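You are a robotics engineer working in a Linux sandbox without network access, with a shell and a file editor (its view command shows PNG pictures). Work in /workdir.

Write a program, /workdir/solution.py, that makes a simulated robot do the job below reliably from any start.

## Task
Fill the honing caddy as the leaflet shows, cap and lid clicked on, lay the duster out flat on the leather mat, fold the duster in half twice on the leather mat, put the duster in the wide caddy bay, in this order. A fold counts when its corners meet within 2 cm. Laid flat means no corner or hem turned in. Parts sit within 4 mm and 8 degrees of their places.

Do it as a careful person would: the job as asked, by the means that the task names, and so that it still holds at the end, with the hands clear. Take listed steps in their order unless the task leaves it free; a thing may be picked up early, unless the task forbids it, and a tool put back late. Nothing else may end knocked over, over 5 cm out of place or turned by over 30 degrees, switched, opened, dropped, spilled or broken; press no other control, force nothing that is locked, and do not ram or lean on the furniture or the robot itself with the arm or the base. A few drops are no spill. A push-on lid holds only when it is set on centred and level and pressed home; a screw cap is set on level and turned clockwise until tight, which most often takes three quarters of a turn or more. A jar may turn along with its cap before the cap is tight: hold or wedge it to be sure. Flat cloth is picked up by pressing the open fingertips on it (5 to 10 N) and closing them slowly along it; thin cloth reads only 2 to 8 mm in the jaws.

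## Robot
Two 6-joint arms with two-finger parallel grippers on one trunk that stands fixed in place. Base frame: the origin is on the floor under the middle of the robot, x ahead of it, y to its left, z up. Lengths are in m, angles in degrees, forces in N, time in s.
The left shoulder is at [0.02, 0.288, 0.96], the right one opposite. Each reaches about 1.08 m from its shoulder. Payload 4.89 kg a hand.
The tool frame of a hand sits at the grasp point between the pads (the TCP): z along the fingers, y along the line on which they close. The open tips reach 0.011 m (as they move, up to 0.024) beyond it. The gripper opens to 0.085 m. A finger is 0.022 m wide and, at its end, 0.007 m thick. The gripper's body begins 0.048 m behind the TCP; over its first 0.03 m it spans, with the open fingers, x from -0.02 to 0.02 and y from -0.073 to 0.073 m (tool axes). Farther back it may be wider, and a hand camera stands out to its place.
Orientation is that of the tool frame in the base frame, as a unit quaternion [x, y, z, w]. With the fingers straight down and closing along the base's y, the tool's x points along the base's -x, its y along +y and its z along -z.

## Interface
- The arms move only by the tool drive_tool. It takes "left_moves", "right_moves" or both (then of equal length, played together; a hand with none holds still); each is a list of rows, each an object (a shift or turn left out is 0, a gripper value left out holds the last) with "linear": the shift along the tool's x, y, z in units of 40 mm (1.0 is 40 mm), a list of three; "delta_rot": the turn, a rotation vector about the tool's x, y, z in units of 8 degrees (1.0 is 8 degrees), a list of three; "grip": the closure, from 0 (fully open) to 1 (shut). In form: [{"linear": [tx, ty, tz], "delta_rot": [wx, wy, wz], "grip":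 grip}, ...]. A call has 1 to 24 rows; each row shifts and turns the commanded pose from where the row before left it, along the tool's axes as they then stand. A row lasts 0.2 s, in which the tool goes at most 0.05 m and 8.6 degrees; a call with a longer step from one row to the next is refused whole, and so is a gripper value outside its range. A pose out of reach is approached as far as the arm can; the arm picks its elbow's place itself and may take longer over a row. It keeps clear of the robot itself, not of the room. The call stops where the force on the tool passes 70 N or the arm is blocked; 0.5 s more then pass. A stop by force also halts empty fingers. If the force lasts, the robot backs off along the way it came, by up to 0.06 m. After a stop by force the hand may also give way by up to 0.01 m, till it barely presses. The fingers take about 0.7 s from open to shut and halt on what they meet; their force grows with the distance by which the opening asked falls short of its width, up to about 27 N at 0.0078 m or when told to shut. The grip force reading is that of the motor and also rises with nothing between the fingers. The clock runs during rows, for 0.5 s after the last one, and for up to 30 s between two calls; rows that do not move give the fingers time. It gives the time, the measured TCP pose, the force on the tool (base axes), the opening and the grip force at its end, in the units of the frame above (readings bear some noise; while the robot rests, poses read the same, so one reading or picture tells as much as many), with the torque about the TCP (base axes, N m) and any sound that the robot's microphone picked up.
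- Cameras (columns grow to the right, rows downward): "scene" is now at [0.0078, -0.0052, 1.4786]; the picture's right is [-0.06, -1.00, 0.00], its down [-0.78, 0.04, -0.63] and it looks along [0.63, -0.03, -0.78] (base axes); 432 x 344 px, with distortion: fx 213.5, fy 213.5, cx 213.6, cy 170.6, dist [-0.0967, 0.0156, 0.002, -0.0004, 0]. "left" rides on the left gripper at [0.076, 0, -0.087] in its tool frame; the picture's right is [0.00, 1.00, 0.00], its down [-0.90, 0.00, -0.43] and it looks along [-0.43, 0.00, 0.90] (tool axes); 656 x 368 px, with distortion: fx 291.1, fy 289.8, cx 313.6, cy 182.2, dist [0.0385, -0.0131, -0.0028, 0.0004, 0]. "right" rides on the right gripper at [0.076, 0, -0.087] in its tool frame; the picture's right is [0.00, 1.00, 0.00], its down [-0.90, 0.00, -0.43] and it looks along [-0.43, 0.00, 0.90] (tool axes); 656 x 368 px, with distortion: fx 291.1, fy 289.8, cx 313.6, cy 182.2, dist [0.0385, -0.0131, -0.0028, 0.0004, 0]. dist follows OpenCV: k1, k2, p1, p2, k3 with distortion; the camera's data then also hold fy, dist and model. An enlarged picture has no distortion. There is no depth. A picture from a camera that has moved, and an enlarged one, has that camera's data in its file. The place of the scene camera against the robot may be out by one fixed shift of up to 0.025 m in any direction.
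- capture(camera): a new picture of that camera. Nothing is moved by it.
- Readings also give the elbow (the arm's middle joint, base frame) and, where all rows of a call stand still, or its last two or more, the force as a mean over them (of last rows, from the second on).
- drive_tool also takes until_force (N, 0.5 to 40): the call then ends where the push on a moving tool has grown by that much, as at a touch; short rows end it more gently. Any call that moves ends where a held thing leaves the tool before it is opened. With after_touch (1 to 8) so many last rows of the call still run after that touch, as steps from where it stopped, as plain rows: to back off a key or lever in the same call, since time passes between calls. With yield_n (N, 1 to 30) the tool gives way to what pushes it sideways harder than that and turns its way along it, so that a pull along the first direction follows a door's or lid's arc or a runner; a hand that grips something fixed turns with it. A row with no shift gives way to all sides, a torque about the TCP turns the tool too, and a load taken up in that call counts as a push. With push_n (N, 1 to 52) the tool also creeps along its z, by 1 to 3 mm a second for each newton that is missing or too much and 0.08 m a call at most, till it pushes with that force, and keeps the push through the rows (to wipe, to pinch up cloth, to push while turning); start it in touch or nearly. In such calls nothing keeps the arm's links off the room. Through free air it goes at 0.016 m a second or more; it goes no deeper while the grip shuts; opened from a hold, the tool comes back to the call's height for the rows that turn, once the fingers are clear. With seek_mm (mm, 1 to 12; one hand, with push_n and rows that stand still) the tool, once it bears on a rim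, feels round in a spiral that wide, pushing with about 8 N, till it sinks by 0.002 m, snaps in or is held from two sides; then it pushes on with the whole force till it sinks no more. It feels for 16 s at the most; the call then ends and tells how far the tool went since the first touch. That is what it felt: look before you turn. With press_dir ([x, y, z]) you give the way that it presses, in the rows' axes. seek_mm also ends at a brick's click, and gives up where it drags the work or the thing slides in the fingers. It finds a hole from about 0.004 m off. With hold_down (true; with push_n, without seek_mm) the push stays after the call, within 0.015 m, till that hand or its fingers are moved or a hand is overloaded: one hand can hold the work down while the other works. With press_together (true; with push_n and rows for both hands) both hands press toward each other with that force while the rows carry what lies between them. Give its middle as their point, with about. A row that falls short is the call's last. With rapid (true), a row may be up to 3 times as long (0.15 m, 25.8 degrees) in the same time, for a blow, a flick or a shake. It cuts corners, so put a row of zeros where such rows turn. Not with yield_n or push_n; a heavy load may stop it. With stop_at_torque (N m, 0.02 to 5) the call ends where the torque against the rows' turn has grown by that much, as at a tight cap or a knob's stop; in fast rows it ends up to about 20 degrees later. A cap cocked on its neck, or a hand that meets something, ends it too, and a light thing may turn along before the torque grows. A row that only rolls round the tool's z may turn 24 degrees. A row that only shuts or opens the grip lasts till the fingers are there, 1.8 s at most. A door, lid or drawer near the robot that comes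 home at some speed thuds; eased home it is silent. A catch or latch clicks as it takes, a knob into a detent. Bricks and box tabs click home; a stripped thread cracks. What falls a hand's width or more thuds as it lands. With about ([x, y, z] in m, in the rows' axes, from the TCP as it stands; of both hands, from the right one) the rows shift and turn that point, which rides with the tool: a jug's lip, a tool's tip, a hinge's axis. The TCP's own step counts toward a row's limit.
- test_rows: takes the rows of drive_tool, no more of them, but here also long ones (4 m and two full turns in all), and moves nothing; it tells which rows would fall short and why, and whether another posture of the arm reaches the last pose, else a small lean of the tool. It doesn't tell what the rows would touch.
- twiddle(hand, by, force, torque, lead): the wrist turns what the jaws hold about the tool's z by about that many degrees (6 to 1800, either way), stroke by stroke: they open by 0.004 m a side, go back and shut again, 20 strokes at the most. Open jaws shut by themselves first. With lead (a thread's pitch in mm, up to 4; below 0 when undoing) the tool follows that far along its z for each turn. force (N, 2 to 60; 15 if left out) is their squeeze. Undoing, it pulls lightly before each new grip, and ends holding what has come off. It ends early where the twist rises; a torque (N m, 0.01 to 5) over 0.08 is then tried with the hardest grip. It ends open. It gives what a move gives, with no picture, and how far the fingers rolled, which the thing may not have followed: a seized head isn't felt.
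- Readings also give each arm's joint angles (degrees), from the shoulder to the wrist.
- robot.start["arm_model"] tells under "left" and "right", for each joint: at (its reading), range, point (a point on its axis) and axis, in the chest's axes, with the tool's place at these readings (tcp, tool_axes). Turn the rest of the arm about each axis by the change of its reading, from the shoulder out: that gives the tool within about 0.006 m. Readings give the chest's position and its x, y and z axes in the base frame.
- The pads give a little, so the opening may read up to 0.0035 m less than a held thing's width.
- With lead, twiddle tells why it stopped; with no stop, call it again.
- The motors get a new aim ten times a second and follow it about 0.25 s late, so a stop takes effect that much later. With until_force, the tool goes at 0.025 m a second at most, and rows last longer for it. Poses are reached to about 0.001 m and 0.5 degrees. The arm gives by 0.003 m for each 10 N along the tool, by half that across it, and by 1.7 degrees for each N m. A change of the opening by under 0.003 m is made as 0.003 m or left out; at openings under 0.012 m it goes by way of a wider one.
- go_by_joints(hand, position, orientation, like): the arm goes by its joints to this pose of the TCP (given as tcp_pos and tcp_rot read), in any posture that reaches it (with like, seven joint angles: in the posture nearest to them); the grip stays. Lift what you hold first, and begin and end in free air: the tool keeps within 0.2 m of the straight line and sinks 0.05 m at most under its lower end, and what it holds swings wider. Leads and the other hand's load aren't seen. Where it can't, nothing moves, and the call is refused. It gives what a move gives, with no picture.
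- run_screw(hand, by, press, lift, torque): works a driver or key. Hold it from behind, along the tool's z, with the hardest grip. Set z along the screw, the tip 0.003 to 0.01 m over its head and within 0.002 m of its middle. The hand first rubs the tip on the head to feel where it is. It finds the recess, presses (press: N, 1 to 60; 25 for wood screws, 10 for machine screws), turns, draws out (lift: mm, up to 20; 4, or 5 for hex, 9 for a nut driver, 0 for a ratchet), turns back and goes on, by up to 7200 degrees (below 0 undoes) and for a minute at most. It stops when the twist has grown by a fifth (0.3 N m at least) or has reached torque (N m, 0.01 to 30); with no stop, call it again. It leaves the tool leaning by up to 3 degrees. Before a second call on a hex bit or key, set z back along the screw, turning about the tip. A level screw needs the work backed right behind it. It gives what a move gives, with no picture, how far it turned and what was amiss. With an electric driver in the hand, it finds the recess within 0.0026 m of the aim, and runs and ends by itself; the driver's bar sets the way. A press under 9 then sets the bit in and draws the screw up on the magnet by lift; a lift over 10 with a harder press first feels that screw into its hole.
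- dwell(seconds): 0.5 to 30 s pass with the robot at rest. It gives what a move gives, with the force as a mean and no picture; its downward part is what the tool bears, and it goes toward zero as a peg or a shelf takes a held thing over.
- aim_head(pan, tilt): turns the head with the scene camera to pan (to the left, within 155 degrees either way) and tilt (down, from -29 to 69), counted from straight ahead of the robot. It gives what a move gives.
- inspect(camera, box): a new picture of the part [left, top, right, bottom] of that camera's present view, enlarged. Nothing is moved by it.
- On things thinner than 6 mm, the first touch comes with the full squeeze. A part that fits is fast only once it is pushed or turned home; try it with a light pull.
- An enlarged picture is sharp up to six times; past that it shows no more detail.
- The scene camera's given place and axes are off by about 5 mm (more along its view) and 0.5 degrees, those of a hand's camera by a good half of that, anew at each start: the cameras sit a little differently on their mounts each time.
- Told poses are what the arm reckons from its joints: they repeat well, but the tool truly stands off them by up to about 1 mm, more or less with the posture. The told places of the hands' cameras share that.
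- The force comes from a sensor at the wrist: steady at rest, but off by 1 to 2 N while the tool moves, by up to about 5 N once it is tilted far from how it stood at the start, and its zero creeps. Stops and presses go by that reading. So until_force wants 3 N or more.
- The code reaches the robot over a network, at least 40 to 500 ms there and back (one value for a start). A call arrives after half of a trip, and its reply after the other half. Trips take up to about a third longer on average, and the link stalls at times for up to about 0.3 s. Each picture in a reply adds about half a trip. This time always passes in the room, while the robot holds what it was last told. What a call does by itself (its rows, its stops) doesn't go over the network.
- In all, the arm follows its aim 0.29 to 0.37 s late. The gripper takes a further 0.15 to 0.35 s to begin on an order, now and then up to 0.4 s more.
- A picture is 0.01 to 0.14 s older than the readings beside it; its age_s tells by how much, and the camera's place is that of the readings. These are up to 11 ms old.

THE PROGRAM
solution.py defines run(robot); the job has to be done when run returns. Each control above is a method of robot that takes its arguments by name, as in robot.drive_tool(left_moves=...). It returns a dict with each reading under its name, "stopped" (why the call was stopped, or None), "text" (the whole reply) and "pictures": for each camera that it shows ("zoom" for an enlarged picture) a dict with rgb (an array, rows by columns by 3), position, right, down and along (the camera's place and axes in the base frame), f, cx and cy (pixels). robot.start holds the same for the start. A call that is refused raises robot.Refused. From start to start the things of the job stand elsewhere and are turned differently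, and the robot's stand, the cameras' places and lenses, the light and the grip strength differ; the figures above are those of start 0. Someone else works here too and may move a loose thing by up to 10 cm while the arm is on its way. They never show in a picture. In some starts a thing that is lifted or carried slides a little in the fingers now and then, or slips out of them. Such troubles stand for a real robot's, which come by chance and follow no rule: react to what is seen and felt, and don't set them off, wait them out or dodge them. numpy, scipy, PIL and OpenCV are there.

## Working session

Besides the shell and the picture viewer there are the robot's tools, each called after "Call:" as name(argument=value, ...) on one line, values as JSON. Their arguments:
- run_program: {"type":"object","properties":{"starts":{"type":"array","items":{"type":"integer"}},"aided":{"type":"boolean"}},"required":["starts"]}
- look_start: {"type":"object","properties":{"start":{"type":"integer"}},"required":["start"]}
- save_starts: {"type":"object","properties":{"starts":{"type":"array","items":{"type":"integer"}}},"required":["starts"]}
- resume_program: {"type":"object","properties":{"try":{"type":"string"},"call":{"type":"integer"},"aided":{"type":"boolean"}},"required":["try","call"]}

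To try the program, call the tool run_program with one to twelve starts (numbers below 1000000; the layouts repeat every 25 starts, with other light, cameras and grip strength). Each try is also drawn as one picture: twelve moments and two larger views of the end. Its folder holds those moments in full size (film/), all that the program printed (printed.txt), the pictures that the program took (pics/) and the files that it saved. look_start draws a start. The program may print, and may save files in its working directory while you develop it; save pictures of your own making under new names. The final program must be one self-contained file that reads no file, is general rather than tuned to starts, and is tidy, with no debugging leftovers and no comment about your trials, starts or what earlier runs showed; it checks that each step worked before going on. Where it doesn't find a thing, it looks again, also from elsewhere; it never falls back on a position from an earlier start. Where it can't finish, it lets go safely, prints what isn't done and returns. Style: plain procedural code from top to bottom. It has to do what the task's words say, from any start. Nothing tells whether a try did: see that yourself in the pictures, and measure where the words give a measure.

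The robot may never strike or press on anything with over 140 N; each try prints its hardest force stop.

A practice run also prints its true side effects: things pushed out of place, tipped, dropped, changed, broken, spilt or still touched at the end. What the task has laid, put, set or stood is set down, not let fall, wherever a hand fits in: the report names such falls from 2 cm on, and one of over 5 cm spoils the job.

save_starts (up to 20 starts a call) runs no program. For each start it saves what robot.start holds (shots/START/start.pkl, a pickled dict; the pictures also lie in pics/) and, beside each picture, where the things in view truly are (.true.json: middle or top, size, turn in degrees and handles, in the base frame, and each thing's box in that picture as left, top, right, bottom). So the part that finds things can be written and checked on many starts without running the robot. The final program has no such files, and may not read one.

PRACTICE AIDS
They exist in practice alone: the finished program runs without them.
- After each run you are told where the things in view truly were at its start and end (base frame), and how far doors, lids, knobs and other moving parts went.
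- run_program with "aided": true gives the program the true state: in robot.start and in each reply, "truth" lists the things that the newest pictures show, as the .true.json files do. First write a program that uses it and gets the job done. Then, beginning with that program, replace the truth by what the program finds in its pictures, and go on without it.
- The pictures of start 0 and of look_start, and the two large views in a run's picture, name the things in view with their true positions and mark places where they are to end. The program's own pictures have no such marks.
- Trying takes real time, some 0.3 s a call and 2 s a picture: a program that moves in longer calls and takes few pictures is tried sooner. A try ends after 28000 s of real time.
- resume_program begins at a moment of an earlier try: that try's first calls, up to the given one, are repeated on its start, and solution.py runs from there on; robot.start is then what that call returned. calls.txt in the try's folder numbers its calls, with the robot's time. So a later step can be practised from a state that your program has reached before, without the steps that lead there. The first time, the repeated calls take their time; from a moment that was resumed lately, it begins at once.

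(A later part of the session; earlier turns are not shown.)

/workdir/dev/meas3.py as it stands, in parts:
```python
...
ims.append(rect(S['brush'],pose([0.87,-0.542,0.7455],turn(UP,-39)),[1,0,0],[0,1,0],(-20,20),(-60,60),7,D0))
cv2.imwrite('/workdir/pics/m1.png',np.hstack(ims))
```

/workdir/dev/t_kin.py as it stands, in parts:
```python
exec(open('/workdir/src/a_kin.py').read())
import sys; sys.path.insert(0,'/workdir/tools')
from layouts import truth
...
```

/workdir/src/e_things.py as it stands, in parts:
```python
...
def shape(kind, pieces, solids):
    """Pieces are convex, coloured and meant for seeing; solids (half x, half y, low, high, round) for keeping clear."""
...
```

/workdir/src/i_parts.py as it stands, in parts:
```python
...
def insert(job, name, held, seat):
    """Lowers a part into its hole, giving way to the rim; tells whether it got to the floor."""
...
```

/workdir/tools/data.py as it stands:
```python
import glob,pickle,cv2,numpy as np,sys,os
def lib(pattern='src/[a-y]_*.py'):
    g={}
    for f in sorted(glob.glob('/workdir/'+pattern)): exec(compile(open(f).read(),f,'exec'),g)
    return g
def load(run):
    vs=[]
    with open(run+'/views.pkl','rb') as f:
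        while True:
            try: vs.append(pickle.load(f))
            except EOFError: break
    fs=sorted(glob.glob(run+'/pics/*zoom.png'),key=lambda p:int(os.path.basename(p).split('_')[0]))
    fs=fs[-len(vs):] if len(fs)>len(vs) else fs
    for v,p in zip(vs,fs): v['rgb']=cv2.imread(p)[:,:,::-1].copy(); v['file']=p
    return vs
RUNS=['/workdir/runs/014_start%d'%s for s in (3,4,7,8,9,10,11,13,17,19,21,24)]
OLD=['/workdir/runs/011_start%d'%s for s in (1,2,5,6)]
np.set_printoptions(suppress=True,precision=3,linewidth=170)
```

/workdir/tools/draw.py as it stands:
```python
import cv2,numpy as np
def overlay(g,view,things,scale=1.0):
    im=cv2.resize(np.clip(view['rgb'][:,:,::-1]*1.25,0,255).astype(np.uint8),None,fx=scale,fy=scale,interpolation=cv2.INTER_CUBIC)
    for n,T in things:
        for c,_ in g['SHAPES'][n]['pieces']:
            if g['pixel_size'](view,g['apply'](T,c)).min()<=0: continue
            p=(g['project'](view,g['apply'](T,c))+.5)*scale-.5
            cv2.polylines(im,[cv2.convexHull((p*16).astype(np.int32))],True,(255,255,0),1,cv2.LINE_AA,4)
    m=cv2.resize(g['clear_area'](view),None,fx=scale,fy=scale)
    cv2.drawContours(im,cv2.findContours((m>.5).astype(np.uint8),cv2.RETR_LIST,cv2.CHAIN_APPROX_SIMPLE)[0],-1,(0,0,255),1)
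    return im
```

```bash
cd /workdir; sed -n '/seat_part coarse bench/,/seat_part medium bench/p' runs/015_start3/log.txt | cut -c1-190; grep -n 'held_as_seen\|!!' runs/015_start3/log.txt | grep -v 'touch$' | cut -c1-170 | head -50; sed -n '/seat_part lid/,$p' runs/015_start3/log.txt | cut -c1-220 | head -32
```

```text
#18 > seat_part coarse bench stone
#18  < plan_step True cost 1.9 12/b86/r49 -> 12/b40/r49 
#18  > take coarse bench stone
#19   . 32.4 {'rapid': True} r8 [ 775.7 -275.   851.3] F[ 0.5 -0.5 -0.5] g25.6 
#21   . 34.1 {} r1 [ 776.1 -276.1  840.8] F[ 1.4 -0.6 -0.2] g25.6 
#22   . 37.0 {'until_force': 5} r10 [ 776.  -275.9  791. ] F[ 1.   0.  -0.4] g25.6 
#23   . 38.8 {} r2 [ 775.9 -275.8  791.1] F[ 0.9  0.3 -0.2] g14.0 
#24   . 40.5 {} r4 [ 775.9 -275.   840.6] F[ 0.4  0.8 -2.8] g14.0 
#24  < take ok 
#25  . 42.9 {} r7 [ 949.1 -278.8  836.9] F[ 0.1  0.1 -1.6] g14.0 
#26   fit held_as_seen coarse bench stone [-0.4 -1.2 -1.3] [ 0.2 -0.3  0.2] match 1.00 seen 0.58
#26   fit held_as_seen coarse bench stone [ 1.3 -2.8 -4.3] [-3.2 -3.6  0.2] match 0.97 seen 0.58
#26  < held_as_seen [-0.3 -1.1  1.4] [-0.4 -0.1 -0.1] 
#26  < caddy_by_dots 4 dots [-0.3 -0.3  0.2] [ 0.  0. -0.] 
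#26  > insert coarse bench stone
#27   . 44.7 {} r2 [ 949.9 -277.9  826.6] F[ 0.7 -0.3 -1.3] g14.0 
#28   . 45.9 {} r1 [ 949.1 -277.2  826. ] F[ 0.8  0.2 -1.5] g14.0 
#29   . 47.0 {} r1 [ 950.2 -277.1  826.9] F[ 0.7  0.  -1.5] g14.0 
#30   . 50.1 {'until_force': 4} r11 [ 949.9 -277.9  800. ] F[ 0.9  0.5 -1.5] g14.0 
#30  < insert True 
#31  . 51.3 {} r1 [ 950.  -277.9  800.5] F[ 0.9  0.5 -1.5] g14.0 
#32  . 53.0 {} r2 [ 950.  -277.9  800.5] F[ 0.3 -0.2 -0.3] g19.2 
#33  . 55.1 {} r6 [ 949.5 -277.8  860.6] F[ 0.5  0.6 -0.9] g19.6 
#34  < caddy_by_dots 4 dots [ 0.1 -0.   0.1] [0. 0. 0.] 
#34  fit carry coarse bench stone [ 0.3 -0.6 -1.8] [0.1 0.1 0.1] match 0.98 seen 0.88
#34 < seat_part True 
#34 > seat_part medium bench stone
38:#26   fit held_as_seen coarse bench stone [-0.4 -1.2 -1.3] [ 0.2 -0.3  0.2] match 1.00 seen 0.58
39:#26   fit held_as_seen coarse bench stone [ 1.3 -2.8 -4.3] [-3.2 -3.6  0.2] match 0.97 seen 0.58
40:#26  < held_as_seen [-0.3 -1.1  1.4] [-0.4 -0.1 -0.1] 
64:#42   fit held_as_seen medium bench stone [-0.  -1.4 -1.2] [ 0.4 -0.5  0.1] match 0.97 seen 0.59
65:#42   fit held_as_seen medium bench stone [ 0.9 -2.4 -3. ] [-1.5 -2.2  0.1] match 0.97 seen 0.58
66:#42  < held_as_seen [-0.7 -0.9  1.4] [-0.7 -0.   0.1] 
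92:#60   fit held_as_seen fine bench stone [-0.4 -1.3 -0.5] [ 0.2 -0.3 -0.1] match 1.00 seen 0.56
93:#60   fit held_as_seen fine bench stone [-0.1 -1.6 -1.4] [-1.2 -1.6 -0.2] match 1.00 seen 0.56
94:#60  < held_as_seen [-0.6 -1.2  0.5] [-0.4 -0.1  0.1] 
119:#76   fit held_as_seen pot [-0.2 -0.4  0.5] [-0.1  0.  -0. ] match 0.57 seen 1.25
120:#76   fit held_as_seen pot [-0.3 -0.4  0.5] [-0.1  0.1 -0. ] match 0.57 seen 1.25
121:#76  < held_as_seen [-0.  -0.1 -0.6] [ 0.   0.1 -0. ] 
141:#90   fit held_as_seen fine slip stone [ 0.  -0.5 -0.6] [-0.1 -0.1  0. ] match 0.57 seen 0.62
142:#90   fit held_as_seen fine slip stone [-0.6 -1.1 -0.5] [-2.5  2.5  0. ] match 0.59 seen 0.61
143:#90  < held_as_seen [ 0.7 -0.4  0.2] [ 0.1  0.  -0.1] 
168:#107   fit held_as_seen medium slip stone [-0.3 -0.1 -0.6] [ 0.1 -0.4 -0. ] match 1.00 seen 0.44
169:#107   fit held_as_seen medium slip stone [-0.  -0.5 -5.4] [ 0.7  0.1 -0.1] match 0.93 seen 0.45
170:#107  < held_as_seen [-0.5  0.3  0.3] [0.2 0.2 0.3] 
193:#122   fit held_as_seen coarse slip stone [-0.4  0.1 -0.3] [ 0.2 -0.3 -0. ] match 0.96 seen 0.42
194:#122   fit held_as_seen coarse slip stone [-0.3 -0.1 -2. ] [ 0.3 -0.1 -0. ] match 0.96 seen 0.44
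195:#122  < held_as_seen [-0.5  0.3 -0. ] [0.2 0.1 0.2] 
220:#138   fit held_as_seen brush [-1.6  1.6 -0.7] [-0.1 -0.1  0. ] match 0.85 seen 0.73
221:#138   fit held_as_seen brush [-2.3  2.7 -2.8] [0.6 0.3 0. ] match 0.83 seen 0.73
222:#138  < held_as_seen [-1.9  0.6  1.2] [ 0.   0.2 -0.1] 
240:#152   fit held_as_seen brush [0.9 0.5 0.5] [-0.1 -0.2  0. ] match 0.97 seen 0.55
241:#152   fit held_as_seen brush [ 3.6  3.  -1.5] [ 1.7 -2.2  0. ] match 0.97 seen 0.56
242:#152  < held_as_seen [-1.  -0.3  0.4] [ 0.2 -0.1 -0.2] 
284:#177   fit held_as_seen pot [-0.2 -0.2  1.1] [ 0.4 -0.1  0. ] match 0.51 seen 1.11
285:#177   fit held_as_seen pot [0.5 0.1 0.8] [ 0.6 -0.7  0. ] match 0.51 seen 1.11
286:#177  < held_as_seen [ 0.1 -0.2 -1.1] [-0.3 -0.2  0.1] 
312:#193   fit held_as_seen bottle [ 0.7  0.4 -0.7] [-0.  -0.2  0. ] match 0.81 seen 0.84
313:#193   fit held_as_seen bottle [ 0.7  0.4 -0.7] [ 0.1 -0.3  0. ] match 0.82 seen 0.86
314:#193  < held_as_seen [-0.4 -0.   0.9] [ 0.1 -0.1 -0. ] 
325:#200   fit held_as_seen bottle [-0.  -0.  -0.1] [0. 0. 0.] match 0.82 seen 0.86
326:#200   fit held_as_seen bottle [-0.  -0.  -0.1] [0.1 0.  0. ] match 0.82 seen 0.86
327:#200  < held_as_seen [0.1 0.  0.1] [-0. -0.  0.] 
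357:#220   fit held_as_seen lid [ 0.6  0.3 -1. ] [-0.1  0.  -0. ] match 0.61 seen 0.72
358:#220   fit held_as_seen lid [ 3.   3.2 -3.5] [ 1.6 -1.9 -0. ] match 0.62 seen 0.73
359:#220  < held_as_seen [-0.2 -0.1  1.2] [ 0.  0. -0.] 
367:#225   . 396.7 {'until_force': 26} r10 [1007.8 -286.5  812.9] F[-2.9  0.5 19.2] g46.8 !! heard: snap
371:#228   fit held_as_seen lid [0.2 0.2 1.8] [ 0.1 -0.2  0. ] match 0.68 seen 0.69
372:#228   fit held_as_seen lid [1.1 1.3 0.9] [ 0.8 -0.9 -0. ] match 0.71 seen 0.70
373:#228  < held_as_seen [-1.   0.1 -1.6] [ 0.  -0.2 -0. ] 
385:#236   fit held_as_seen lid [-0.   0.1  1. ] [ 0.1 -0.1 -0. ] match 0.66 seen 0.64
386:#236   fit held_as_seen lid [ 1.3  1.5 -0.2] [ 1.1 -1.2 -0. ] match 0.65 seen 0.67
387:#236  < held_as_seen [-0.4  0.1 -0.9] [-0.  -0.2  0. ] 
#212 > seat_part lid
#212  < plan_step True cost 3.6 22/b121/r-6 -> 22/b36/r-43 
#212  > take lid
#213   . 374.4 {'rapid': True} r8 [ 580.1 -117.5  826.6] F[ 1.4 -1.1 -1.1] g59.2 
#215   . 376.0 {} r1 [ 579.8 -118.1  816.2] F[ 1.  -0.3 -0.2] g59.2 
#216   . 378.9 {'until_force': 5} r10 [ 579.4 -117.   766.7] F[ 0.9 -0.3 -0.2] g59.2 
#217   . 381.4 {} r2 [ 579.4 -117.   766.8] F[ 0.8 -0.5  0. ] g46.8 
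#218   . 383.1 {} r4 [ 579.4 -116.8  816.9] F[ 2.  -0.2 -1.3] g46.8 
#218  < take ok 
#219  . 387.2 {} r15 [1005.9 -286.8  850.6] F[1.2 0.2 0.2] g46.8 
#220   fit held_as_seen lid [ 0.6  0.3 -1. ] [-0.1  0.  -0. ] match 0.61 seen 0.72
#220   fit held_as_seen lid [ 3.   3.2 -3.5] [ 1.6 -1.9 -0. ] match 0.62 seen 0.73
#220  < held_as_seen [-0.2 -0.1  1.2] [ 0.  0. -0.] 
#220  < caddy_by_dots 1 dots [ 1.4 -0.2  0. ] [ 0.   0.  -0.1] 
#220  fit refresh_seat caddy [-1.  -0.1  0. ] [0. 0. 0.] match 0.92 seen 0.19
#220  > press_on lid
#221   . 389.2 {} r3 [1006.9 -287.7  826.4] F[1.5 0.9 0.3] g46.8 
#222   . 390.3 {} r1 [1007.1 -287.1  826.2] F[ 1.5  0.1 -0.4] g46.8 
#223   . 391.4 {} r1 [1007.1 -287.   826.1] F[1.4 0.7 0.1] g46.8 
#224   . 393.8 {'until_force': 4} r7 [1006.9 -286.7  816.3] F[0.  0.9 3.6] g46.8 
#225   . 396.7 {'until_force': 26} r10 [1007.8 -286.5  812.9] F[-2.9  0.5 19.2] g46.8 !! heard: snap
#225  < press_on False 
#226  . 398.3 {} r3 [1008.  -286.5  813.1] F[1.2 0.6 2.9] g46.8 
#227  . 399.8 {} r3 [1006.5 -287.6  851.1] F[ 1.4  0.2 -1.1] g46.8 
#228   fit held_as_seen lid [0.2 0.2 1.8] [ 0.1 -0.2  0. ] match 0.68 seen 0.69
#228   fit held_as_seen lid [1.1 1.3 0.9] [ 0.8 -0.9 -0. ] match 0.71 seen 0.70
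#228  < held_as_seen [-1.   0.1 -1.6] [ 0.  -0.2 -0. ] 
#228  < caddy_by_dots 0 dots [0. 0. 0.] [0. 0. 0.] 
#228  fit refresh_seat caddy [-1.  -0.1  0. ] [0. 0. 0.] match 0.92 seen 0.20
#228  > press_on lid
#229   . 401.8 {} r3 [1006.6 -287.6  824.4] F[ 2.2 -0.2 -0.4] g46.8 
#230   . 403.0 {} r1 [1006.7 -287.7  825.2] F[ 1.2 -0.3 -0.5] g46.8 
```

```bash
cd /workdir && sed -n '/seat_part pot/,$p' runs/015_start0/log.txt | cut -c1-180 | head -50; echo; sed -n '/seat_part pot/,$p' runs/015_start7/log.txt | cut -c1-180 | head -30; cat > tools/show.py <<'EOF'
import sys; sys.path.insert(0,'/workdir/tools')
from data import *
from draw import overlay
# show.py run cols n n n...  (call numbers)
g=lib(); vs={v['n']:v for v in load('/workdir/runs/'+sys.argv[1])}; ims=[]
for a in sys.argv[3:]:
    if '_' in a: vs={v['n']:v for v in load('/workdir/runs/'+a)}; continue
    v=vs[int(a)]; im=overlay(g,v,v['job']['things'].items()); im=cv2.resize(im,(int(im.shape[1]*360/im.shape[0]),360)); im=np.pad(im,((0,0),(0,640-im.shape[1]),(0,0)))
    cv2.putText(im,a+' '+v['by'][0],(3,13),0,.5,(0,255,255),1); ims.append(im)
c=int(sys.argv[2])
while len(ims)%c: ims.append(0*ims[0])
cv2.imwrite('/workdir/pics/m1.png',np.vstack([np.hstack(ims[k:k+c]) for k in range(0,len(ims),c)]))
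EOF
python tools/show.py 015_start3 3 20 26 34 90 107 138 177 193 220
```

```text
#167 > seat_part pot
#167  > survey
#168   . 262.0 {} r1 [ 953.9 -338.6  889.8] F[ 1.7  0.4 -1.5] g18.1 
#169   . 264.8 {'rapid': True} r10 [ 521.8  -36.9 1121.1] F[-0.2  0.   0.7] g85.3 
#171   . 266.7 {'rapid': True} r5 [ 677.5 -194.  1121.8] F[ 0.  -0.1  0.4] g85.3 
#173   . 268.7 {'rapid': True} r5 [ 796.4 -360.8 1115.5] F[-0.2 -0.5  0.4] g85.3 
#175   . 270.4 {'rapid': True} r4 [ 874.3 -502.2 1091. ] F[ 0.  -0.2  0.4] g85.3 
#176  < survey ok 
#176  < find_parts missing ['pot'] 
#176  > survey
#177   . 272.6 {} r1 [ 874.4 -502.  1091. ] F[-0.2 -0.2  0.3] g85.3 
#178   . 275.3 {'rapid': True} r10 [ 471.9  -87.1 1108.5] F[-0.1  0.1  0.1] g85.3 
#180   . 277.3 {'rapid': True} r5 [ 631.5 -240.8 1110.8] F[-0.4  0.3 -0.1] g85.3 
#182   . 279.2 {'rapid': True} r5 [ 794.  -402.1 1109.3] F[0.1 0.1 0.1] g85.3 
#184   . 281.3 {'rapid': True} r5 [ 875.8 -551.  1087.2] F[0.  0.3 0. ] g85.3 
#185  < survey ok 
#185  < find_parts missing ['pot'] 
#185  > survey
#186   . 283.0 {} r1 [ 876.  -550.5 1087.3] F[ 0.   0.  -0.4] g85.3 
#187   . 286.0 {'rapid': True} r11 [ 573.4   13.4 1122.1] F[-0.3 -1.1  0.9] g85.3 
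#189   . 288.0 {'rapid': True} r5 [ 687.3 -159.3 1122.5] F[-0.2  0.   1.1] g85.3 
#191   . 289.9 {'rapid': True} r5 [ 800.9 -316.5 1117.5] F[-0.4 -0.8  0.8] g85.3 
#193   . 291.8 {'rapid': True} r5 [ 914.3 -459.4 1102.1] F[-0.1 -1.   0.5] g85.3 
#194  < survey ok 
#194  < find_parts missing ['pot'] 
#194  > survey
#195   . 293.7 {} r1 [ 914.3 -459.1 1102.1] F[-0.1 -1.1  0.4] g85.3 
#196   . 296.5 {'rapid': True} r10 [ 521.3  -38.2 1122.1] F[ 0.1 -0.4  0.3] g85.3 
#198   . 298.5 {'rapid': True} r5 [ 676.5 -195.2 1121.8] F[-0.1  0.   0. ] g85.3 
#200   . 300.4 {'rapid': True} r5 [ 796.9 -360.9 1116.2] F[-0.2  0.   0.7] g85.3 
#202   . 302.1 {'rapid': True} r4 [ 874.  -502.2 1090.6] F[-0.2 -0.2  0.1] g85.3 
#203  < survey ok 
#203  < find_parts missing ['pot'] 
#203 < seat_part False (4s cpu)

#154 > seat_part pot
#154  < plan_step True cost 6.4 37/b33/r-22 -> 37/b32/r76 
#154  > take pot
#155   . 249.8 {'rapid': True} r5 [1072.9 -359.   848.9] F[-0.2 -0.4  1.9] g56.2 
#157   . 251.1 {} r1 [1071.8 -360.   840.3] F[-0.2 -0.7  1.7] g56.2 
#158   . 254.2 {'until_force': 5} r11 [1072.2 -360.4  789.2] F[ 0.3 -1.5  1.6] g56.2 
#159   . 256.4 {} r2 [1072.  -360.4  789.2] F[ 0.1 -1.   4.1] g43.9 
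#160   . 257.9 {} r4 [1072.5 -360.5  837.9] F[-0.9 -0.7  0.2] g43.9 
#160  < take ok 
#161  . 262.0 {} r16 [ 959.5 -282.5  835.3] F[-0.6 -1.1  0. ] g43.9 
#162   fit held_as_seen pot [ 0.8 -1.1  1.4] [ 1.   0.6 -0. ] match 0.61 seen 1.23
#162   fit held_as_seen pot [ 3.  -6.5  0.2] [2.8 0.9 0. ] match 0.74 seen 1.25
#162  < held_as_seen [-5.8  0.6  4.1] [-0.1  2.9  0.1] 
#162  < caddy_by_dots 1 dots [-0.  -0.5  0.1] [ 0.  0. -0.] 
#162  fit refresh_seat caddy [0. 0. 0.] [0. 0. 0.] match 1.00 seen 0.06
#162  > insert pot
#163   . 263.5 {} r2 [ 956.  -274.5  821.6] F[-0.1 -0.7  0.3] g43.9 
#164   . 264.9 {'until_force': 4} r11 [ 956.2 -275.2  818.8] F[-0.5 -1.5  0.4] g43.9 !! stopped in row 4 (right hand): touch
#165   . 265.9 {} r1 [ 955.4 -275.3  822.4] F[-0.8 -1.2 -0.1] g43.9 
#166   . 267.5 {'until_force': 4} r12 [ 955.4 -275.5  818.3] F[-0.8 -1.5  1. ] g43.9 !! stopped in row 5 (right hand): touch
#167   . 268.4 {} r1 [ 954.2 -276.6  821. ] F[-1.3 -1.3 -0.4] g43.9 
#168   . 269.9 {'until_force': 4} r11 [ 954.4 -276.7  818.3] F[-0.4 -1.7  1.9] g43.9 !! stopped in row 4 (right hand): touch
#169   . 270.9 {} r1 [ 954.4 -276.8  820.9] F[-0.7 -1.2  0.5] g43.9 
#170   . 272.5 {'until_force': 4} r11 [ 954.6 -277.2  817.9] F[ 0.4 -1.1  1.8] g43.9 !! stopped in row 4 (right hand): touch
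#170  < insert False 
#171  . 273.9 {} r3 [ 954.4 -277.3  830.4] F[-1.  -1.4 -0.2] g43.9 
#172  . 275.2 {} r3 [ 955.6 -274.4  833.5] F[-1.  -1.8  0.4] g43.9 
#173   fit held_as_seen pot [ 0.4 -0.4 -1.6] [ 1.3  0.8 -0. ] match 0.57 seen 1.25
#173   fit held_as_seen pot [ 0.6 -0.8 -1.6] [ 3.7  1.5 -0. ] match 0.72 seen 1.25
#173  < held_as_seen [0.3 0.3 1.8] [ 0.1  4.  -0. ] 
```

View /workdir/pics/m1.png

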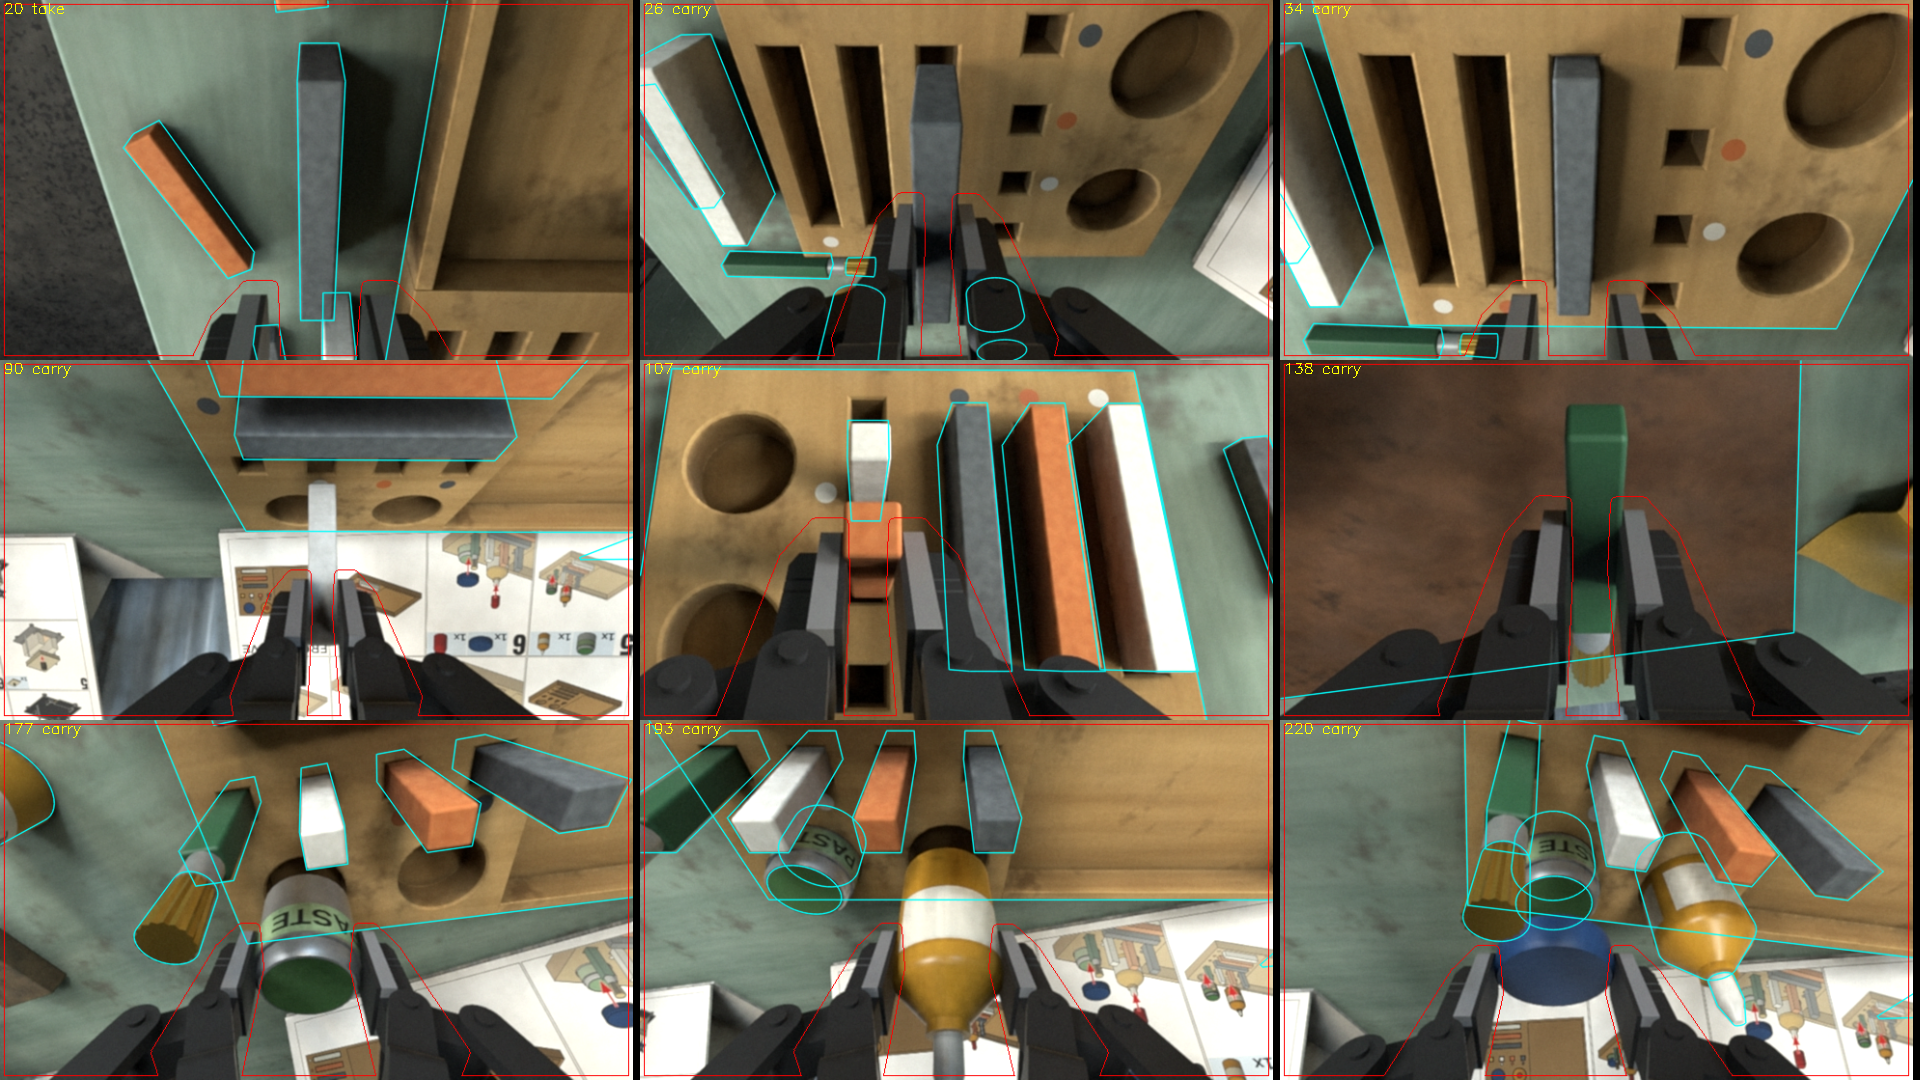

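```bash
cd /workdir && wc -l src/*.py dev/*.py tools/* && cat tools/build.sh
```

```text
  181 src/a_kin.py
  138 src/b_move.py
   74 src/c_cam.py
   51 src/d_colour.py
   99 src/e_things.py
  247 src/f_see.py
  119 src/g_survey.py
  144 src/h_plan.py
  240 src/i_parts.py
   15 src/z_run.py
   26 dev/cloth1.py
   23 dev/clothlib.py
   37 dev/col1.py
   15 dev/col2.py
   71 dev/hook.py
   62 dev/main1.py
   36 dev/main2.py
   49 dev/meas1.py
   23 dev/meas2.py
   30 dev/meas3.py
   21 dev/survey1.py
   42 dev/survey2.py
   15 dev/t_kin.py
   30 dev/t_plan.py
   36 dev/t_see.py
    4 tools/build.sh
   18 tools/data.py
   11 tools/draw.py
   12 tools/layouts.py
   15 tools/mont.py
   12 tools/show.py
 1896 total
#!/bin/bash
# build.sh [dev files...] ; no args = clean
cd /workdir; cat src/*.py "$@" > solution.py; python -c "
import ast;exec(compile(open('solution.py').read(),'s','exec'),{})"; python -m pyflakes solution.py 2>/dev/null | grep -v redefinition | head
```

```bash
cd /workdir && cat src/a_kin.py src/b_move.py
```

```text
import functools
import itertools

import cv2
import numpy as np
from scipy import ndimage, optimize, spatial
from scipy.spatial.transform import Rotation

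UP = np.array([0.0, 0.0, 1.0])
MIRROR = np.diag([1.0, -1.0, 1.0, 1.0])


# ---------------------------------------------------------------- geometry

def unit(v):
    v = np.asarray(v, float)
    return v / np.maximum(np.linalg.norm(v, axis=-1, keepdims=True), 1e-12)


def norm(v):
    return np.linalg.norm(v, axis=-1)


def wrap(degrees, period=360.0):
    return (degrees + period / 2) % period - period / 2


def heading(degrees):
    return np.array([np.cos(np.radians(degrees)), np.sin(np.radians(degrees)), 0.0])


def bearing(v):
    return float(np.degrees(np.arctan2(v[1], v[0])))


def pose(place=(0, 0, 0), axes=np.eye(3)):
    T = np.eye(4)
    T[:3, :3], T[:3, 3] = axes, place
    return T


def turn(axis, degrees):
    return Rotation.from_rotvec(unit(axis) * np.radians(degrees)).as_matrix()


def inverse(T):
    return pose(-T[:3, :3].T @ T[:3, 3], T[:3, :3].T)


def apply(T, points):
    return np.asarray(points, float) @ T[:3, :3].T + T[:3, 3]


def shifted(T, by):
    return pose(T[:3, 3] + by, T[:3, :3])


def turn_between(A, B):
    """The rotation vector, in degrees and in A's axes, that takes pose A to pose B."""
    return np.degrees(Rotation.from_matrix(A[:3, :3].T @ B[:3, :3]).as_rotvec())


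def blend(A, B, share):
    spin = Rotation.from_rotvec(np.radians(turn_between(A, B)) * share).as_matrix()
    return pose(A[:3, 3] + share * (B[:3, 3] - A[:3, 3]), A[:3, :3] @ spin)


def tool_axes(z, x):
    """Tool axes with the fingers along z and the camera on the side nearest to x."""
    z = unit(z)
    y = unit(np.cross(z, x))
    return np.column_stack([np.cross(y, z), y, z])


# ---------------------------------------------------------------- the arms

ARM_BASE = np.array([0.06, -0.42, 0.96])
UPPER_ARM, FOREARM, WRIST_SIDE, WRIST_LINK, HAND_LENGTH = 0.425, 0.392, 0.134, 0.1, 0.242
JOINT_LOW = np.array([-170, -95, 5, -66, 15, -172])
JOINT_HIGH = np.array([170, 112, 160, 270, 165, 172])


def solve_arm(hand, T, spare=3.0):
    """The six joint angles for a tool pose, or None where it is out of reach."""
    if hand == "left":
        T = MIRROR @ T @ MIRROR
    z = T[:3, 2]
    wrist = T[:3, 3] - HAND_LENGTH * z - ARM_BASE
    span = np.hypot(wrist[0], wrist[1])
    if span < WRIST_SIDE + 0.05:
        return None
    pan = np.arctan2(wrist[1], wrist[0]) - np.arcsin(WRIST_SIDE / span)
    out, side = np.array([np.cos(pan), np.sin(pan), 0]), np.array([-np.sin(pan), np.cos(pan), 0])
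    pitch = np.arctan2(-z @ out, -z[2])
    link = np.cos(pitch) * out - np.sin(pitch) * UP
    knuckle = wrist - WRIST_LINK * link
    a, b = knuckle @ out, knuckle[2]
    cosine = (a * a + b * b - UPPER_ARM ** 2 - FOREARM ** 2) / (2 * UPPER_ARM * FOREARM)
    if abs(cosine) > 1:
        return None
    bend = np.arccos(cosine)
    lift = np.arctan2(a, b) - np.arctan2(FOREARM * np.sin(bend), UPPER_ARM + FOREARM * cosine)
    roll = np.arctan2(link @ T[:3, 1], -link @ T[:3, 0])
    joints = np.degrees([pan, lift, bend, lift + bend - pitch, np.arccos(np.clip(z @ side, -1, 1)), roll])
    if np.any(joints < JOINT_LOW + spare) or np.any(joints > JOINT_HIGH - spare):
        return None
    return joints


def place_arm(hand, joints):
    """The tool pose for six joint angles, and balls (x, y, z, radius) that fill the arm's links."""
    pan, lift, bend, nod, swing, roll = np.radians(joints)
    out, side = np.array([np.cos(pan), np.sin(pan), 0]), np.array([-np.sin(pan), np.cos(pan), 0])
    pitch = lift + bend - nod
    link, below = np.cos(pitch) * out - np.sin(pitch) * UP, -np.sin(pitch) * out - np.cos(pitch) * UP
    elbow = UPPER_ARM * (np.sin(lift) * out + np.cos(lift) * UP)
    cuff = elbow + FOREARM * (np.sin(lift + bend) * out + np.cos(lift + bend) * UP)
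    knuckle = cuff + WRIST_SIDE * side
    wrist = knuckle + WRIST_LINK * link
    z = np.cos(swing) * side + np.sin(swing) * below
    across = np.sin(swing) * side - np.cos(swing) * below
    x, y = np.sin(roll) * across - np.cos(roll) * link, np.cos(roll) * across + np.sin(roll) * link
    T = pose(ARM_BASE + wrist + HAND_LENGTH * z, np.column_stack([x, y, z]))
    links = [(elbow + 0.16 * side, elbow, 0.07, 3), (elbow, cuff, 0.05, 8), (cuff - 0.025 * side, knuckle, 0.05, 6),
             (knuckle - 0.025 * link, wrist, 0.05, 5), (wrist - 0.025 * z, wrist + 0.07 * z, 0.048, 4)]
    balls = np.vstack([np.column_stack([ARM_BASE + a + np.arange(n)[:, None] / (n - 1) * (b - a), np.full(n, radius)])
                       for a, b, radius, n in links])
    if hand == "left":
        return MIRROR @ T @ MIRROR, balls * [1, -1, 1, 1]
    return T, balls


def tip_reach(opening):
    """How far the fingertips stand beyond the TCP at this opening."""
    return np.sqrt(0.0571 ** 2 - (opening / 2 - 0.0054) ** 2) - 0.0327


@functools.lru_cache(maxsize=None)
def gripper_balls(opening):
    """Balls (x, y, z, radius) that outline the gripper and its camera, in the tool frame."""
    half, tip = 500 * opening, 1000 * tip_reach(opening)
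    finger = [(x, half + y, tip - z, 0) for x in (-11, -4, 4, 11) for y in (0.5, 7) for z in (0.5, 9, 18, 27, 36)]
    finger += [(x, half + 12.5, tip - z, 0) for x in (-7, 0, 7) for z in (8, 17, 26, 35)]
    joint, heel, crank = (half + 7, tip - 43), (half + 25, tip - 50), (55 + half / 5, -64 - half / 2)
    for a, b, width, n in ((joint, heel, 9, 3), (joint, (13, -77), 13, 6), (heel, crank, 8, 6)):
        finger += [(x, y, z, 6.5) for y, z in np.linspace(a, b, n) for x in (-width, 0, width)]
    body = [(0, y, z, 16) for y, z in ((-12, -63), (12, -63), (-26, -80), (0, -80), (26, -80), (-44, -78), (44, -78))]
    body += [(0, 0, -122, 40), (0, 0, -148, 40), (81, 0, -99, 21), (54, 0, -113, 9)]
    return np.vstack([finger, np.array(finger) * [1, -1, 1, 1], body]) / 1000


def moved_balls(T, balls):
    return np.column_stack([apply(T, balls[:, :3]), balls[:, 3]])


def block(T, low, high, is_round=False):
    """A solid: the box between two corners in frame T, or the upright cylinder that fits into it."""
    low, high = np.array(low, float), np.array(high, float)
    return inverse(T @ pose((low + high) / 2)), (high - low) / 2, is_round


def stack_solids(solids):
    return tuple(np.array(column) for column in zip(*solids))


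def distances(solids, points):
    """How far each point is from the nearest solid; below zero inside."""
    frames, halves, is_round = solids
    q = np.abs(points @ frames[:, :3, :3].transpose(0, 2, 1) + frames[:, None, :3, 3])
    q[is_round, :, 0] = np.hypot(q[is_round, :, 0], q[is_round, :, 1])
    q[is_round, :, 1] = 0
    q -= halves[:, None]
    return (norm(np.maximum(q, 0)) + np.minimum(q.max(-1), 0)).min(0)


def distance_to(solids, balls):
    return float((distances(solids, balls[:, :3]) - balls[:, 3]).min())


def distance_between(balls, others):
    return float((spatial.distance.cdist(balls[:, :3], others[:, :3]) - balls[:, 3:] - others[:, 3]).min())


# ---------------------------------------------------------------- moving

def note(job, reply):
    job["now"] = reply
    job["heard"].append(reply["text"].lower())
    return reply


def tcp(job, hand):
    now = job["now"]
    return pose(now[hand + "_tcp_pos"], Rotation.from_quat(now[hand + "_tcp_rot"]).as_matrix())


def gap(job, hand):
    return job["now"][hand + "_finger_gap"]


def force(job, hand):
    return np.array(job["now"][hand + "_contact_force"])


def closure(opening):
    return float(np.clip(1 - opening / 0.085, 0, 1))


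def row_between(A, B):
    return {"linear": (A[:3, :3].T @ (B[:3, 3] - A[:3, 3]) / 0.04).tolist(),
            "delta_rot": (turn_between(A, B) / 8).tolist()}


def drive(job, paths, step=0.04, spin=8.0, openings=None, rest=0, **options):
    """Takes each hand through its list of poses in straight lines; tells why it stopped early."""
    last = {hand: tcp(job, hand) for hand in paths}
    rows = {hand: [] for hand in paths}
    for goals in zip(*paths.values()):
        goals = dict(zip(paths, goals))
        count = int(max(1, *(np.ceil(max(norm(T[:3, 3] - last[hand][:3, 3]) / step,
                                         norm(turn_between(last[hand], T)) / spin))
                             for hand, T in goals.items())))
        for hand, T in goals.items():
            stops = [blend(last[hand], T, k / count) for k in range(count + 1)]
            rows[hand] += [row_between(A, B) for A, B in zip(stops, stops[1:])]
        last = goals
    for hand in paths:
        rows[hand] += [{"linear": [0, 0, 0]} for _ in range(rest)]
        if openings and hand in openings:
            rows[hand][0]["grip"] = closure(openings[hand])
    for first in range(0, len(rows[hand]), 24):
        moves = {hand + "_moves": rows[hand][first:first + 24] for hand in paths}
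        reply = note(job, job["robot"].drive_tool(**moves, **options))
        if reply["stopped"]:
            return reply["stopped"]
    return None


def grip(job, hand, opening):
    note(job, job["robot"].drive_tool(**{hand + "_moves": [{"grip": closure(opening)}, {"linear": [0, 0, 0]}]}))
    return gap(job, hand)


def joints_of(job, hand):
    return np.delete(np.array(job["now"][hand + "_joint angles"], float), 2)


def other(hand):
    return "left" if hand == "right" else "right"


def arm_balls(hand, joints, opening):
    T, links = place_arm(hand, joints)
    return np.vstack([links, moved_balls(T, gripper_balls(round(opening, 3)))])


def sweep(stops):
    """Joint angles in small steps through a list of postures."""
    legs = [np.linspace(a, b, 2 + int(np.max(np.abs(b - a) / [2.5, 2.5, 5, 6, 6, 8])))[1:] for a, b in zip(stops, stops[1:])]
    return np.vstack(legs)


def find_route(job, hand, goal, opening, solids, load=None):
    """Tool poses that lead to the goal clear of the room, the things and the other arm, or None."""
    here, there = joints_of(job, hand), solve_arm(hand, goal, spare=0)
    if there is None:
        return None
    mate = arm_balls(other(hand), joints_of(job, other(hand)), gap(job, other(hand)))
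    mate = mate[mate[:, 3] > 0.005]

    def room(joints):
        balls = arm_balls(hand, joints, opening)
        if load is not None:
            balls = np.vstack([balls, moved_balls(place_arm(hand, joints)[0], load)])
        return min(distance_to(solids, balls), distance_between(balls[::2], mate) - 0.01)

    def raised(joints, by):
        return joints - by * np.array([0, 1.3, -0.6, 0.7, 0, 0])

    ends = min(room(here), room(there))
    best, best_path = min(0.002, ends - 0.002), None
    for first, last in sorted(itertools.product((0, 3, 7, 13, 21), repeat=2), key=sum):
        path = sweep([here, raised(here, first), raised(there, last), there])
        if np.any(path < JOINT_LOW - 3) or np.any(path > JOINT_HIGH + 3):
            continue
        least = np.inf
        for joints in path[np.argsort(np.arange(len(path)) % 4, kind="stable")]:
            least = min(least, room(joints))
            if least <= best:
                break
        if least > best:
            best, best_path = least, path
        if best > min(0.02, ends - 0.002) and best_path is not None:
            break
    if best_path is None:
        return None
    return [place_arm(hand, joints)[0] for joints in best_path[:-1]] + [goal]


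def thinned(start, path, step, spin):
    """The path redrawn as poses that lie one full row apart."""
    path = [start] + path
    lengths = [max(norm(B[:3, 3] - A[:3, 3]) / step, norm(turn_between(A, B)) / spin, 1e-6) for A, B in zip(path, path[1:])]
    marks = np.concatenate([[0], np.cumsum(lengths)])
    places = np.interp(np.linspace(0, marks[-1], int(marks[-1]) + 2)[1:-1], marks, np.arange(len(path)))
    return [blend(path[int(k)], path[int(k) + 1], k % 1) for k in places] + [path[-1]]


def travel(job, hand, goal, opening=None, load=None, ignore=(), rest=1):
    """Takes a hand through free air to the goal; tells whether it got there."""
    width = gap(job, hand) if opening is None else opening
    path = find_route(job, hand, goal, width, obstacles(job, ignore), load)
    if path is None:
        return False
    pace = 1.0 if load is not None else 1.8
    path = thinned(tcp(job, hand), path, 0.046 * pace, 8.0 * pace)
    drive(job, {hand: path}, step=0.049 * pace, spin=8.5 * pace, rest=rest, rapid=pace > 1,
          openings=None if opening is None else {hand: opening})
    return norm(tcp(job, hand)[:3, 3] - goal[:3, 3]) < 0.008 and norm(turn_between(tcp(job, hand), goal)) < 4
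```

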